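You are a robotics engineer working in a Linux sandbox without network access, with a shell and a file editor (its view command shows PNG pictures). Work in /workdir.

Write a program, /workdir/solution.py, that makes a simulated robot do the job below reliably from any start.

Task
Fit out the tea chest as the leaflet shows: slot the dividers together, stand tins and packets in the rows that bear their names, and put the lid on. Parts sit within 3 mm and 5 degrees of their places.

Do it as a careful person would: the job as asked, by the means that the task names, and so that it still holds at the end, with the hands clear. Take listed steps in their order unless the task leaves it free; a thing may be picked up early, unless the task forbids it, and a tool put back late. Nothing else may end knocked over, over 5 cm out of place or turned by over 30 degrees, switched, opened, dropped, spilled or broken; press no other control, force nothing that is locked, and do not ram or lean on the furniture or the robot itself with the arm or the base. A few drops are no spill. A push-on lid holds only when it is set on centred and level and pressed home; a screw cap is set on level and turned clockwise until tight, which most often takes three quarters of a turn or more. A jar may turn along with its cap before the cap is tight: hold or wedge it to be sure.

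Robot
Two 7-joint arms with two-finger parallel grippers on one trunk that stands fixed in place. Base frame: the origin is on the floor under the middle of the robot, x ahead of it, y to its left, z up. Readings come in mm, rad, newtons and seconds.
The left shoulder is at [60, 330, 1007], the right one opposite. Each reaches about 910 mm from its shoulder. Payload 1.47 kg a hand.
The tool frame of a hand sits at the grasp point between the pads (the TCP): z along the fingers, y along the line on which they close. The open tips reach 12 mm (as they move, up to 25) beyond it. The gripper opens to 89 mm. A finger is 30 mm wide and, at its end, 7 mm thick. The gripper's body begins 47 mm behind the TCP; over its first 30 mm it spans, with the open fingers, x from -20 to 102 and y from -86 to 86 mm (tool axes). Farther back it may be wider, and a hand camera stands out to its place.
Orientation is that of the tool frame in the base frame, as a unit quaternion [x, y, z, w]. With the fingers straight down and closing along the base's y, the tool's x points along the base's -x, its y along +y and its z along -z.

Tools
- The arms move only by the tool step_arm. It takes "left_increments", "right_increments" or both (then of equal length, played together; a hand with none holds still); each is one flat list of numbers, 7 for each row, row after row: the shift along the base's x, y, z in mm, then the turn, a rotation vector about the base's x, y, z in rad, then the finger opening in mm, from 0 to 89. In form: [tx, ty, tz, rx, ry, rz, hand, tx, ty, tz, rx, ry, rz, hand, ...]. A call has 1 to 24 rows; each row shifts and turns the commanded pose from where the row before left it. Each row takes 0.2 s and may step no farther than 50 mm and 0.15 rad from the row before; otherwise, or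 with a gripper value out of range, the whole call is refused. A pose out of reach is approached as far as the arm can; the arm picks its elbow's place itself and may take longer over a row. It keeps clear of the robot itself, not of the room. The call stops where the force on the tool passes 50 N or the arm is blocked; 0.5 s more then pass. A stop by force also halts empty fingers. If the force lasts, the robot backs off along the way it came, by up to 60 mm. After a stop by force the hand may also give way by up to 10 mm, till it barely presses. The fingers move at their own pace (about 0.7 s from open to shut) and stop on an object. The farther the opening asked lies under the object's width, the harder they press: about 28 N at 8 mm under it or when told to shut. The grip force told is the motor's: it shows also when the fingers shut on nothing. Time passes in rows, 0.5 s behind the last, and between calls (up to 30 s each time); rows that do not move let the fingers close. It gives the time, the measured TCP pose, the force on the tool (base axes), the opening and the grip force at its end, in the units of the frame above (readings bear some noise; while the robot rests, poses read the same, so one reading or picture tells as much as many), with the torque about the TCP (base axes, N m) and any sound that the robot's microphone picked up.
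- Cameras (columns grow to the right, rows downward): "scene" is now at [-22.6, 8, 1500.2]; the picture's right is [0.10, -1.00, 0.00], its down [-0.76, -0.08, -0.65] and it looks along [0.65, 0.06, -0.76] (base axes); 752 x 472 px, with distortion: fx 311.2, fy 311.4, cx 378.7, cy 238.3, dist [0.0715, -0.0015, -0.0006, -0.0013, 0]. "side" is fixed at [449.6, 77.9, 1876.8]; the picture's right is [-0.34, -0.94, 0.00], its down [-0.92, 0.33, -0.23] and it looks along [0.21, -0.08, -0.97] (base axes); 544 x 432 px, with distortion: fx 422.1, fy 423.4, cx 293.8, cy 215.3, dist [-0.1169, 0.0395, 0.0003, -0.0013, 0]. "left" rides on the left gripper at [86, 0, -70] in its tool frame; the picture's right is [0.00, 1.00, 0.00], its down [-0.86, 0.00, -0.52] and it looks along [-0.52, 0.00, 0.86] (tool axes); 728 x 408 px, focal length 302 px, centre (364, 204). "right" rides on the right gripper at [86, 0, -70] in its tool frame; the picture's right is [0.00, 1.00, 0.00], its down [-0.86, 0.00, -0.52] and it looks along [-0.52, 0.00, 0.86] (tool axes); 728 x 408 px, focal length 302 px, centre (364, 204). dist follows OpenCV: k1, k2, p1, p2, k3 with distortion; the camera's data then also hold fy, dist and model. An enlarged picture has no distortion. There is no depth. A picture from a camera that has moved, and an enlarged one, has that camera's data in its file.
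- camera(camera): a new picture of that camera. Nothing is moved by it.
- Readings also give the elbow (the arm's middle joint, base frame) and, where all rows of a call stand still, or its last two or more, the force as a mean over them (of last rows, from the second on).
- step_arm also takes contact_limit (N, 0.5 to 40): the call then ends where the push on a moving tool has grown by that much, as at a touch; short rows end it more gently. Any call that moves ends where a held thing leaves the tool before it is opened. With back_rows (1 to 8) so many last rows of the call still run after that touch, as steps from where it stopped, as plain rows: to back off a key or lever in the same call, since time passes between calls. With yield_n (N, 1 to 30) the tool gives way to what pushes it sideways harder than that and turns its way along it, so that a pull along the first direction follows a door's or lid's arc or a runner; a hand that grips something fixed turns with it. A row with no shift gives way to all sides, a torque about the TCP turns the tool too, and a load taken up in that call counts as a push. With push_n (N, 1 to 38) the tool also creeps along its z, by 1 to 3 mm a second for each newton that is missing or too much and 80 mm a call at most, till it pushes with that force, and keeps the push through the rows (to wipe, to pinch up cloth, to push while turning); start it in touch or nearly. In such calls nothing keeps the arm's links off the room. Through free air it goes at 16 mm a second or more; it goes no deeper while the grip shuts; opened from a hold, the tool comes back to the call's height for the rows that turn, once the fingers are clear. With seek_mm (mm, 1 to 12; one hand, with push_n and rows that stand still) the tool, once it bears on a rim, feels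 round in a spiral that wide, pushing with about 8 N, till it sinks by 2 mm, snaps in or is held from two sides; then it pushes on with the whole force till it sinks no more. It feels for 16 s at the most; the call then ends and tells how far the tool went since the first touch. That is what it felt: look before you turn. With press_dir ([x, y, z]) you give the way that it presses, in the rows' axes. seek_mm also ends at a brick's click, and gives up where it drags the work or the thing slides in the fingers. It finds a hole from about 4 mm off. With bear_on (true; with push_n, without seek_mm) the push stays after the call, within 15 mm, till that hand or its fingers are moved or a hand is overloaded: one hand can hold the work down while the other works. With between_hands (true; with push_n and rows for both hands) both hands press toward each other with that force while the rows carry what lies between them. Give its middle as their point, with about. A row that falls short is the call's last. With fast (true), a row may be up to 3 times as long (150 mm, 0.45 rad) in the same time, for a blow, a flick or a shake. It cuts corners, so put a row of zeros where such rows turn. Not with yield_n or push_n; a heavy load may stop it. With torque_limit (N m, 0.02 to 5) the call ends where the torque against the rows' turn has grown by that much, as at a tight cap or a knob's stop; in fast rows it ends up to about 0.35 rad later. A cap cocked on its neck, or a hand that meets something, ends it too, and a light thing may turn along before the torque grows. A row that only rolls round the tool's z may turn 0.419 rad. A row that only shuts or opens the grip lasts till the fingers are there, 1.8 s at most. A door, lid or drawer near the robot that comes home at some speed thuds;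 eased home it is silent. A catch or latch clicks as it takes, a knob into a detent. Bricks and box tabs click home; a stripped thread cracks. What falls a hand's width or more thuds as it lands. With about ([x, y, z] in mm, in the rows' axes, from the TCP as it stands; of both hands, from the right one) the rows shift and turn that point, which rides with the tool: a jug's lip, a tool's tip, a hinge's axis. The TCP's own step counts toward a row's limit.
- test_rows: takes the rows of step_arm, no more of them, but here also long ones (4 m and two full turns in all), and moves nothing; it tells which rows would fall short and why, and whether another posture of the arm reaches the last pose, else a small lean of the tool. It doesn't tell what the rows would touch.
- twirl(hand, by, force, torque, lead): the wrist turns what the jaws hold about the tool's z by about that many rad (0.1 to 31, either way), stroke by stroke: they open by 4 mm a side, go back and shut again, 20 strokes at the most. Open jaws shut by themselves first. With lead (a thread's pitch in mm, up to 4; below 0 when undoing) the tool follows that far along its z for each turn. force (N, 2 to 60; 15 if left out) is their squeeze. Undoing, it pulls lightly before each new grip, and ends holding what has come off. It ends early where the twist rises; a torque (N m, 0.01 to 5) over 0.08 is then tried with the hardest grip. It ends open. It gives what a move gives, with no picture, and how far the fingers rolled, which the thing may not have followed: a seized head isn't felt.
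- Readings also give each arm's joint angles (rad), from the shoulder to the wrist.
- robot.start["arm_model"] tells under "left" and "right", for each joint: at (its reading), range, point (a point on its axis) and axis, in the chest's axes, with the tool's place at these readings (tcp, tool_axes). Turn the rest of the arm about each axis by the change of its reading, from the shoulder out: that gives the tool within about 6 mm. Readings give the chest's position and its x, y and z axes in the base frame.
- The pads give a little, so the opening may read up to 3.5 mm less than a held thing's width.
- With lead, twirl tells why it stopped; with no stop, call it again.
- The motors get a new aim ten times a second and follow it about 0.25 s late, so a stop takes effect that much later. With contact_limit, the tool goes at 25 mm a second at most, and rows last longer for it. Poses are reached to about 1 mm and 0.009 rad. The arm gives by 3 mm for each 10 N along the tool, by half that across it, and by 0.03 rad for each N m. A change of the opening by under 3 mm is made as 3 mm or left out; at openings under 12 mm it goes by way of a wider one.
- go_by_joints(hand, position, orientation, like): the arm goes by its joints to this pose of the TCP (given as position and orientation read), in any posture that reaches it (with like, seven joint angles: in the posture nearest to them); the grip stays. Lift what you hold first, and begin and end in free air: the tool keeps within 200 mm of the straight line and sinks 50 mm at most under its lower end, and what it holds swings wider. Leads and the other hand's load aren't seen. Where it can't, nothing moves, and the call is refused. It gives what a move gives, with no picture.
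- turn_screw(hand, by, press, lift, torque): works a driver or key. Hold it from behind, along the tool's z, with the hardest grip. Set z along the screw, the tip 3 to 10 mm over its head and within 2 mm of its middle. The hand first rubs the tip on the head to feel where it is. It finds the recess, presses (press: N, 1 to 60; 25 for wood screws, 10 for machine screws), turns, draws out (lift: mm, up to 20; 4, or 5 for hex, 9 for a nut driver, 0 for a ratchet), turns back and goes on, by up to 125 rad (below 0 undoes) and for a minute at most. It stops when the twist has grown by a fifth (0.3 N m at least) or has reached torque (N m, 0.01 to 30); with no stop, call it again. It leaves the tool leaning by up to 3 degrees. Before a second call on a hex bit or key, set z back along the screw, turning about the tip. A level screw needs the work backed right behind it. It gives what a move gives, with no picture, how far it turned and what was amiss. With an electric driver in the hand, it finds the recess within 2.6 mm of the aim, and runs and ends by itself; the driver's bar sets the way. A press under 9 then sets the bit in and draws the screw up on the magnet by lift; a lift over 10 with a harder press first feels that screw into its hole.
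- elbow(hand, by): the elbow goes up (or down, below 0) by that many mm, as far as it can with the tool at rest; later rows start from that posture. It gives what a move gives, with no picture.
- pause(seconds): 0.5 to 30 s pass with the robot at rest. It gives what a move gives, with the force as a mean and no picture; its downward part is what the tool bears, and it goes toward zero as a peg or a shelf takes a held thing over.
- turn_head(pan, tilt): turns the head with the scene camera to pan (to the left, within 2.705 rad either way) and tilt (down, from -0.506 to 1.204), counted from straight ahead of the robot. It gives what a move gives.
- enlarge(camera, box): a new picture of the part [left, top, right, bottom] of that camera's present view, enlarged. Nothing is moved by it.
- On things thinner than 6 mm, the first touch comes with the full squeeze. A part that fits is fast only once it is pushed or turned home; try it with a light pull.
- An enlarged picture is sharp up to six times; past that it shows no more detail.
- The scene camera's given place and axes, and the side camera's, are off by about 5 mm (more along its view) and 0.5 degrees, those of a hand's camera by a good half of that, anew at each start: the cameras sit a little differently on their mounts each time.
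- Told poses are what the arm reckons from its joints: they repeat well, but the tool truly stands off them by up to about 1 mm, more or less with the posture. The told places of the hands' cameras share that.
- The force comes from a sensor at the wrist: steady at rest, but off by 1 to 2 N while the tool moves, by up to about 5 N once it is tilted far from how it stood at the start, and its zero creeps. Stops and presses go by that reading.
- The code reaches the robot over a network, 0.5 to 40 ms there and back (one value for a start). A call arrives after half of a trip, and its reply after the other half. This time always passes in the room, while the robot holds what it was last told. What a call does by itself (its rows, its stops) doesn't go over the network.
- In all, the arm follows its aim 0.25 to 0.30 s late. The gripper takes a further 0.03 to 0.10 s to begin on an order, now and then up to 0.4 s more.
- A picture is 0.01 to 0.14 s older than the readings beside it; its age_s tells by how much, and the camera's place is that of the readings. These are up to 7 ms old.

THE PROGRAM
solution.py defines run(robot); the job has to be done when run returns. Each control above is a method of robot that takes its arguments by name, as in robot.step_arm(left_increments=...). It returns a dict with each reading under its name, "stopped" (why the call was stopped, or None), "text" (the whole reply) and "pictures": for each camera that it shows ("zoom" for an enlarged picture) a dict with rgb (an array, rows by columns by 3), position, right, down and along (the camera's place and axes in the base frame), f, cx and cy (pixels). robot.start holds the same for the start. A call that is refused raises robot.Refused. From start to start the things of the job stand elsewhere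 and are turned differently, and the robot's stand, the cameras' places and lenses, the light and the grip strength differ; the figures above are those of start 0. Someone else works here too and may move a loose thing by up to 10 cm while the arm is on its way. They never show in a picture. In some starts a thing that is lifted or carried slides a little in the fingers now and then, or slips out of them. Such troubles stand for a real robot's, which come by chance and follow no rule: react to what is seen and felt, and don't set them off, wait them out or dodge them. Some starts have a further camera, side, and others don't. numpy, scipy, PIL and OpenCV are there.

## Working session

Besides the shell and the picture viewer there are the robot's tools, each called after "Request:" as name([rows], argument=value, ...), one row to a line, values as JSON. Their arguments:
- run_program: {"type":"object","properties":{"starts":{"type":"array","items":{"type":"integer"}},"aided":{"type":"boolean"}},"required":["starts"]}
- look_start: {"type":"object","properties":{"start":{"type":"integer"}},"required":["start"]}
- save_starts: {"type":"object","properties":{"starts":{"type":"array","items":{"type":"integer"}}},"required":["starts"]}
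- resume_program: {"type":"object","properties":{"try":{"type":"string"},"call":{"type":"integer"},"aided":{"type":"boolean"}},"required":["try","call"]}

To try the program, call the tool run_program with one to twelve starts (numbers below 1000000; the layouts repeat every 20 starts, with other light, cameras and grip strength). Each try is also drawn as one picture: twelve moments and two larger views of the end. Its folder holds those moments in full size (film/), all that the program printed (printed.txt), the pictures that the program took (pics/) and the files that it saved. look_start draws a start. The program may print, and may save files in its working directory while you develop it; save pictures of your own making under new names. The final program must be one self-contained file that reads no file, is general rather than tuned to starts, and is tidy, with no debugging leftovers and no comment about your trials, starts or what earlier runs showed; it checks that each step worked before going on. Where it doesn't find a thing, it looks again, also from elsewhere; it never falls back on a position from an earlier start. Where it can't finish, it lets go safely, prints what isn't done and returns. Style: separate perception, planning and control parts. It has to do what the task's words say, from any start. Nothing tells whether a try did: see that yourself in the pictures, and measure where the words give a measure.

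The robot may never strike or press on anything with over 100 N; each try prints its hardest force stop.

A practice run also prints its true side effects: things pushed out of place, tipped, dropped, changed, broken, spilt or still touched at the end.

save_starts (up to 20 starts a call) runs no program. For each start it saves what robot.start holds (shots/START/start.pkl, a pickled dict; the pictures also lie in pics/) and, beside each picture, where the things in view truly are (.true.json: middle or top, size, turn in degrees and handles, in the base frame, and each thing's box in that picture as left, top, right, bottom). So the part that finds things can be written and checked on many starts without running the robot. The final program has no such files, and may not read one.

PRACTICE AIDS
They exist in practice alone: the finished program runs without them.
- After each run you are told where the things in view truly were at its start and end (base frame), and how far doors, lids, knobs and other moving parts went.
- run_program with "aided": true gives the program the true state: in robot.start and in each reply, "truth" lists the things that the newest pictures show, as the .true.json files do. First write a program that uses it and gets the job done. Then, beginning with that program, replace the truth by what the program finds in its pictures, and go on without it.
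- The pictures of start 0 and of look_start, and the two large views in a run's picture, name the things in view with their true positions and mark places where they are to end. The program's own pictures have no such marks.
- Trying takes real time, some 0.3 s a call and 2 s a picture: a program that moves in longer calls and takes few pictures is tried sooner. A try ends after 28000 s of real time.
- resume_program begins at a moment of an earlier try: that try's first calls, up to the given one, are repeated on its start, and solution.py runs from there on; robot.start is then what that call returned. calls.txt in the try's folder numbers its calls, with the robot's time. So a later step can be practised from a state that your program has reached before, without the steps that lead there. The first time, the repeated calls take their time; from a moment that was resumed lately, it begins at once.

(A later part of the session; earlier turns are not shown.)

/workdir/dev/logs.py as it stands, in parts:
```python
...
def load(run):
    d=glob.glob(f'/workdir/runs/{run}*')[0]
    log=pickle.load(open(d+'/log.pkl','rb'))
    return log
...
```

View /workdir/v/a.png

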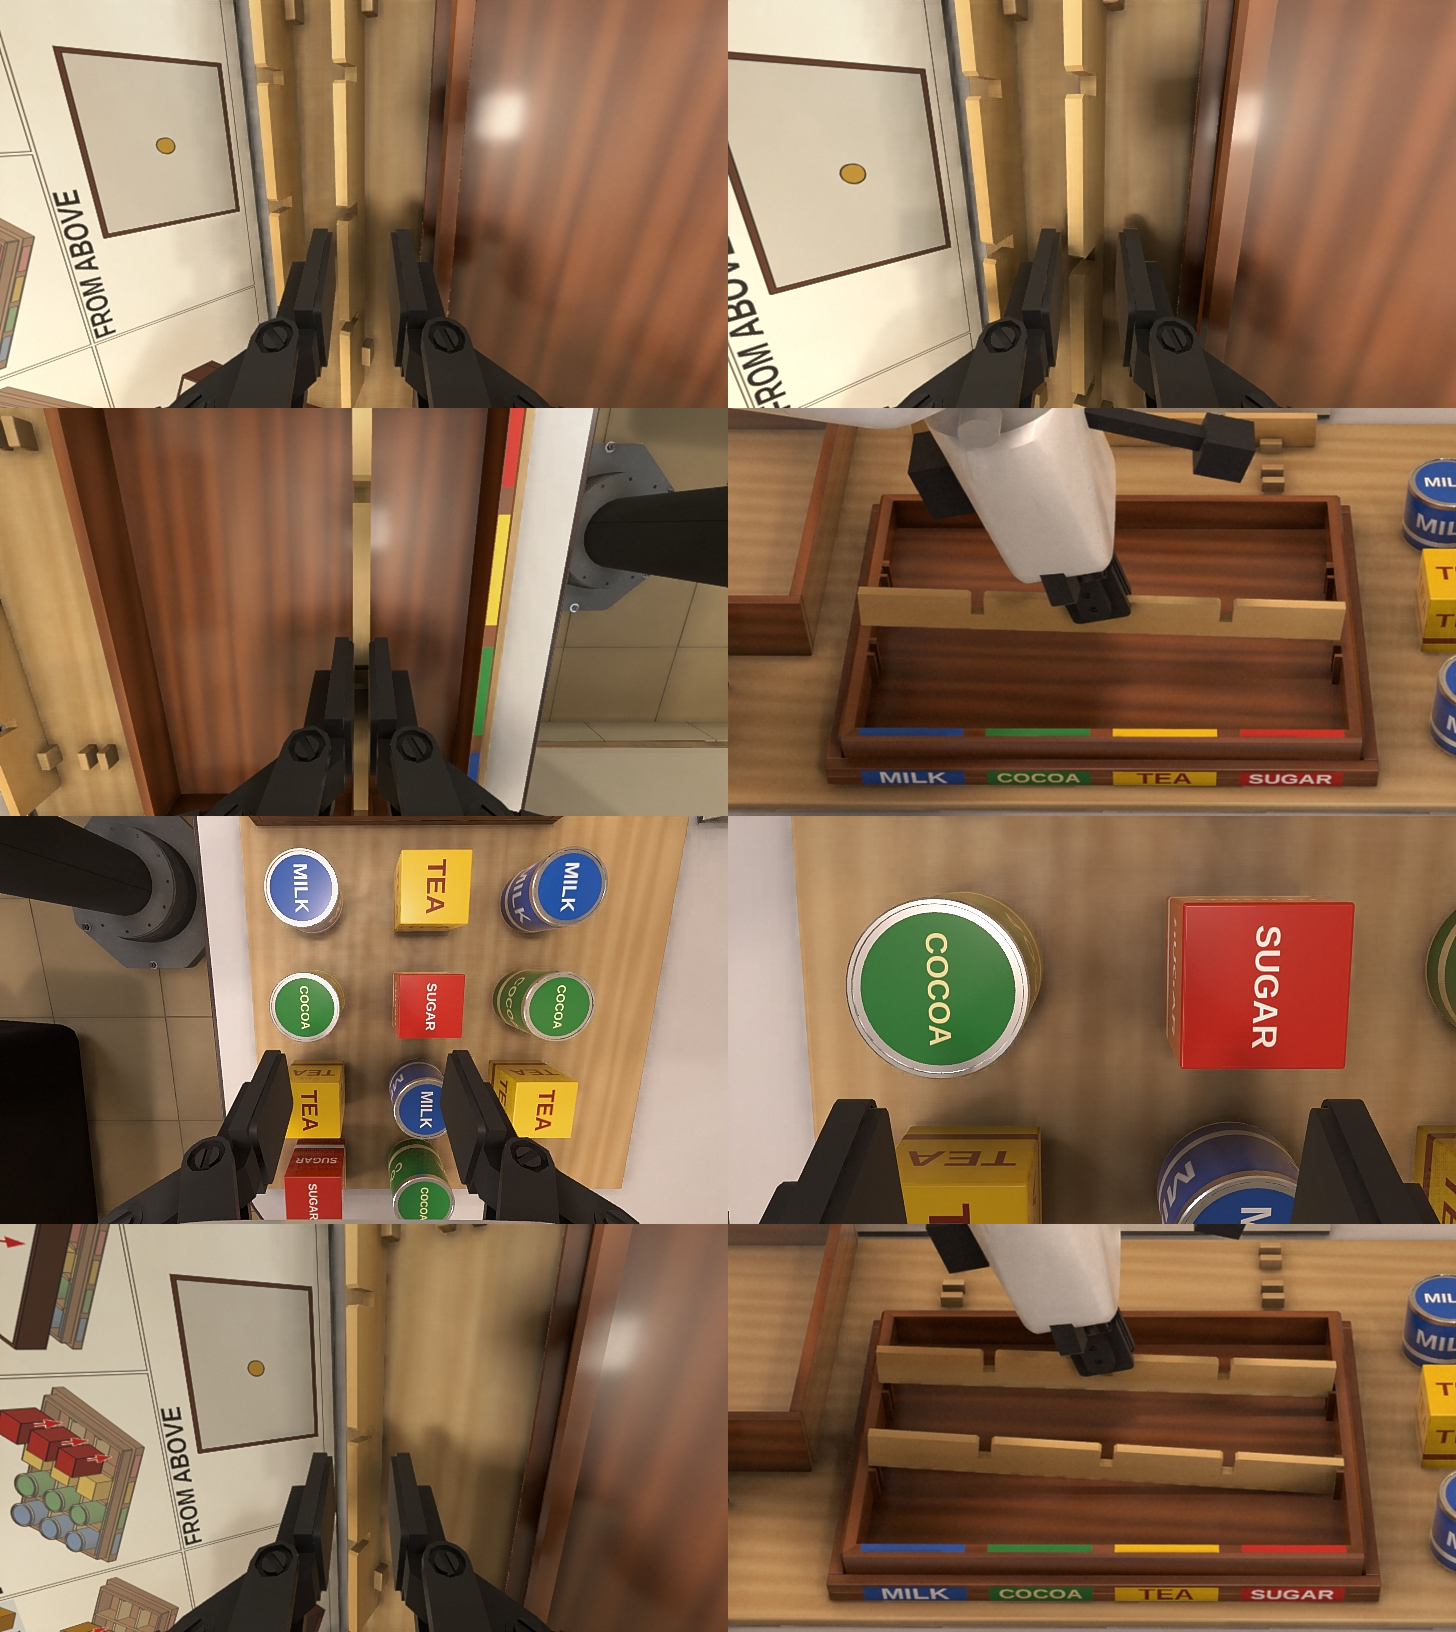

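```bash
cd /workdir && python3 - <<'E'
import json,glob,cv2,numpy as np
ims=[]
for s in range(20):
    f=f'shots/{s}/pics/000_scene'
    T=json.load(open(f+'.true.json')); T=T['things'] if isinstance(T,dict) else T
    if s==0: print(T[0])
    im=cv2.imread(f+'.png'); hsv=cv2.cvtColor(im.astype(np.float32)/255,cv2.COLOR_BGR2HSV)
    out={}
    B=[]
    for t in T:
        k=[k for k in t if 'box' in k][0]; l,tp,r,b=[int(round(x)) for x in t[k]]; B.append((l,tp,r,b))
        if 'divider' in t['name']: continue
        p=hsv[tp+2:b-2,l+3:r-3].reshape(-1,3)
        if len(p)<9: continue
        p=p[p[:,1]>=np.percentile(p[:,1],50)]; h=(p[:,0]+60)%360-60
        out.setdefault(t['name'][:3],[]).append((np.median(h),np.median(p[:,1]),np.median(p[:,2])))
    print(s,' '.join(f"{k} {np.median(v,0)[0]:4.0f} {np.median(v,0)[1]:.2f} {np.median(v,0)[2]:.2f}" for k,v in out.items()))
    B=np.array(B); cx=(B[:,0].min()+B[:,2].max())//2; cy=(B[:,1].min()+B[:,3].max())//2
    ims.append(cv2.getRectSubPix(im,(370,130),(float(cx),float(cy))))
cv2.imwrite('v/a.png',np.vstack([np.hstack(ims[i:i+4]) for i in range(0,20,4)]))
E
```

```text
{'name': 'milk tin', 'centre': [769.0, -160.0, 752.0], 'size': [47.0, 47.0, 48.0], 'yaw': -90.0, 'tilt': 0, 'foot_top_z': [728.0, 776.0], 'box': [443, 200, 460, 219]}
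0 mil  224 0.38 0.41 coc   97 0.56 0.26 tea   41 0.88 0.51 sug    7 0.79 0.52Traceback (most recent call last):
  File "<stdin>", line 11, in <module>
IndexError: list index out of range
```

View /workdir/v/a.png

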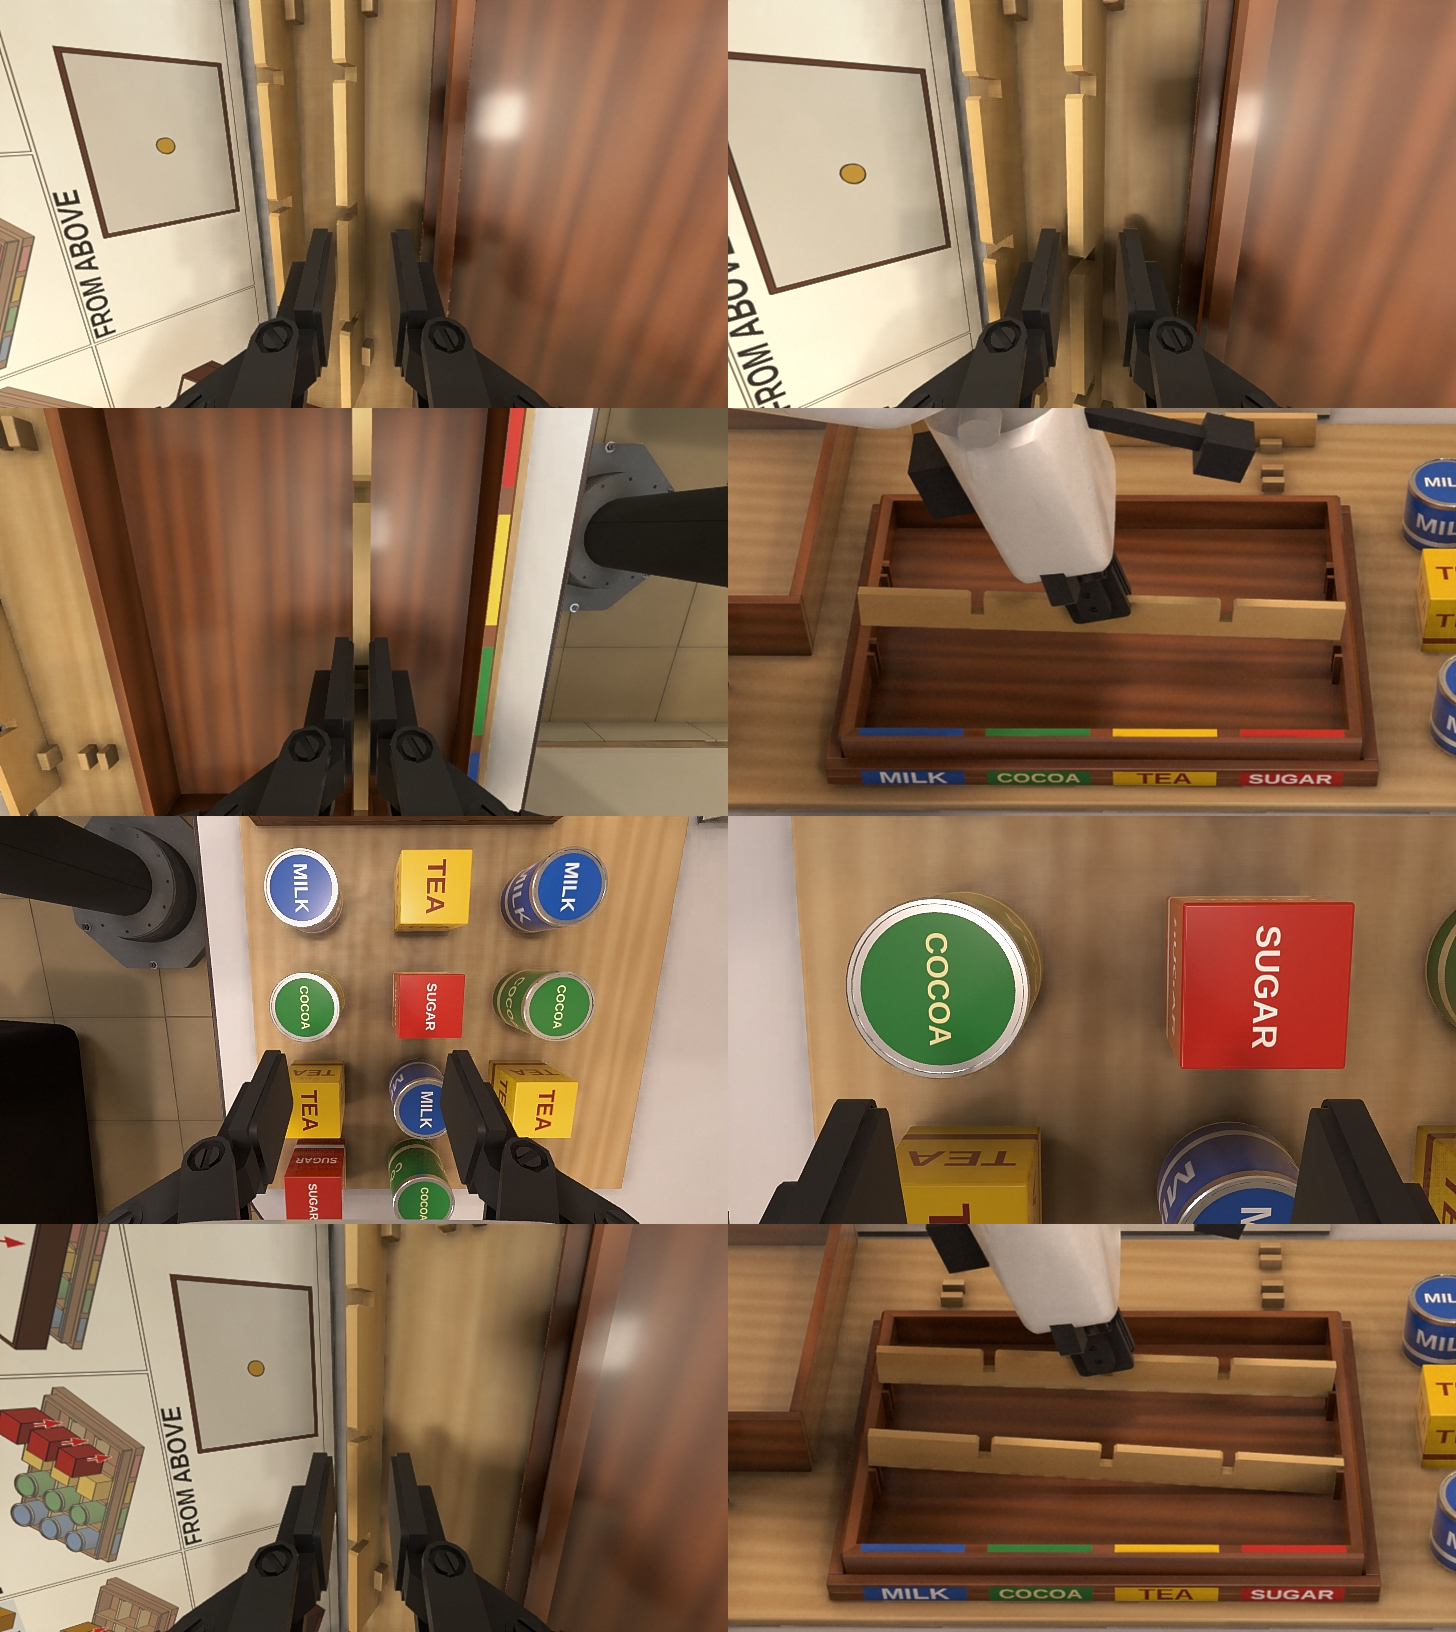

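```bash
cd /workdir && python3 - <<'E'
import json,glob,cv2,numpy as np
ims=[]
for s in range(20):
    f=f'shots/{s}/pics/000_scene'
    T=json.load(open(f+'.true.json')); T=T['things'] if isinstance(T,dict) else T
    im=cv2.imread(f+'.png'); hsv=cv2.cvtColor(im.astype(np.float32)/255,cv2.COLOR_BGR2HSV)
    out={}
    B=[]
    for t in T:
        if 'box' not in t: continue
        l,tp,r,b=t['box']; B.append((l,tp,r,b))
        if 'divider' in t['name']: continue
        p=hsv[tp+2:b-2,l+3:r-3].reshape(-1,3)
        if len(p)<9: continue
        p=p[p[:,1]>=np.percentile(p[:,1],50)]; h=(p[:,0]+60)%360-60
        out.setdefault(t['name'][:3],[]).append((np.median(h),np.median(p[:,1]),np.median(p[:,2])))
    print(s,' '.join(f"{k} {np.median(v,0)[0]:4.0f} {np.median(v,0)[1]:.2f} {np.median(v,0)[2]:.2f}" for k,v in out.items()))
    B=np.array(B); cx=(B[:,0].min()+B[:,2].max())//2; cy=(B[:,1].min()+B[:,3].max())//2
    ims.append(cv2.getRectSubPix(im,(370,130),(float(cx),float(cy))))
cv2.imwrite('v/a.png',np.vstack([np.hstack(ims[i:i+4]) for i in range(0,20,4)]))
E
```

```text
0 mil  224 0.38 0.41 coc   97 0.56 0.26 tea   41 0.88 0.51 sug    7 0.79 0.52
1 mil  225 0.41 0.38 coc   94 0.57 0.22 tea   40 0.94 0.51 sug    7 0.81 0.53
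2 mil  228 0.35 0.42 coc   87 0.57 0.24 tea   37 0.95 0.56 sug    7 0.81 0.44
3 mil  225 0.37 0.41 coc   92 0.56 0.24 tea   39 0.90 0.44 sug    7 0.80 0.47
4 mil  227 0.37 0.39 coc   88 0.58 0.24 tea   37 0.90 0.53 sug    7 0.83 0.60
5 mil  225 0.42 0.45 coc   97 0.55 0.26 tea   40 0.94 0.55 sug    6 0.80 0.57
6 mil  221 0.45 0.46 coc   99 0.55 0.26 tea   42 0.90 0.63 sug    7 0.79 0.59
7 mil  225 0.40 0.42 coc   98 0.55 0.26 tea   40 0.95 0.52 sug    7 0.81 0.50
8 mil  226 0.35 0.36 coc   96 0.56 0.26 tea   39 0.90 0.44 sug    7 0.81 0.47
9 mil  223 0.50 0.41 coc  103 0.56 0.25 tea   42 0.93 0.57 sug    6 0.82 0.52
10 mil  226 0.34 0.40 coc   84 0.59 0.23 tea   39 0.90 0.50 sug    7 0.83 0.55
11 mil  227 0.36 0.36 coc   88 0.60 0.22 tea   37 0.96 0.49 sug    7 0.84 0.46
12 mil  225 0.37 0.41 coc   91 0.55 0.26 tea   40 0.95 0.56 sug    7 0.81 0.52
13 mil  224 0.42 0.47 coc   92 0.52 0.26 tea   42 0.93 0.57 sug    6 0.78 0.58
14 mil  224 0.49 0.40 coc  101 0.55 0.22 tea   40 0.95 0.47 sug    6 0.81 0.45
15 mil  225 0.38 0.38 coc   88 0.58 0.22 tea   37 0.89 0.46 sug    6 0.82 0.53
16 mil  225 0.36 0.38 coc   90 0.59 0.22 tea   39 0.94 0.54 sug    7 0.83 0.47
17 mil  225 0.37 0.36 coc   94 0.57 0.21 tea   41 0.96 0.44 sug    7 0.81 0.44
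18 mil  223 0.52 0.39 coc  104 0.59 0.25 tea   41 0.97 0.54 sug    7 0.82 0.53
19 mil  228 0.45 0.39 coc   93 0.58 0.26 tea   37 0.91 0.55 sug    7 0.85 0.52
```

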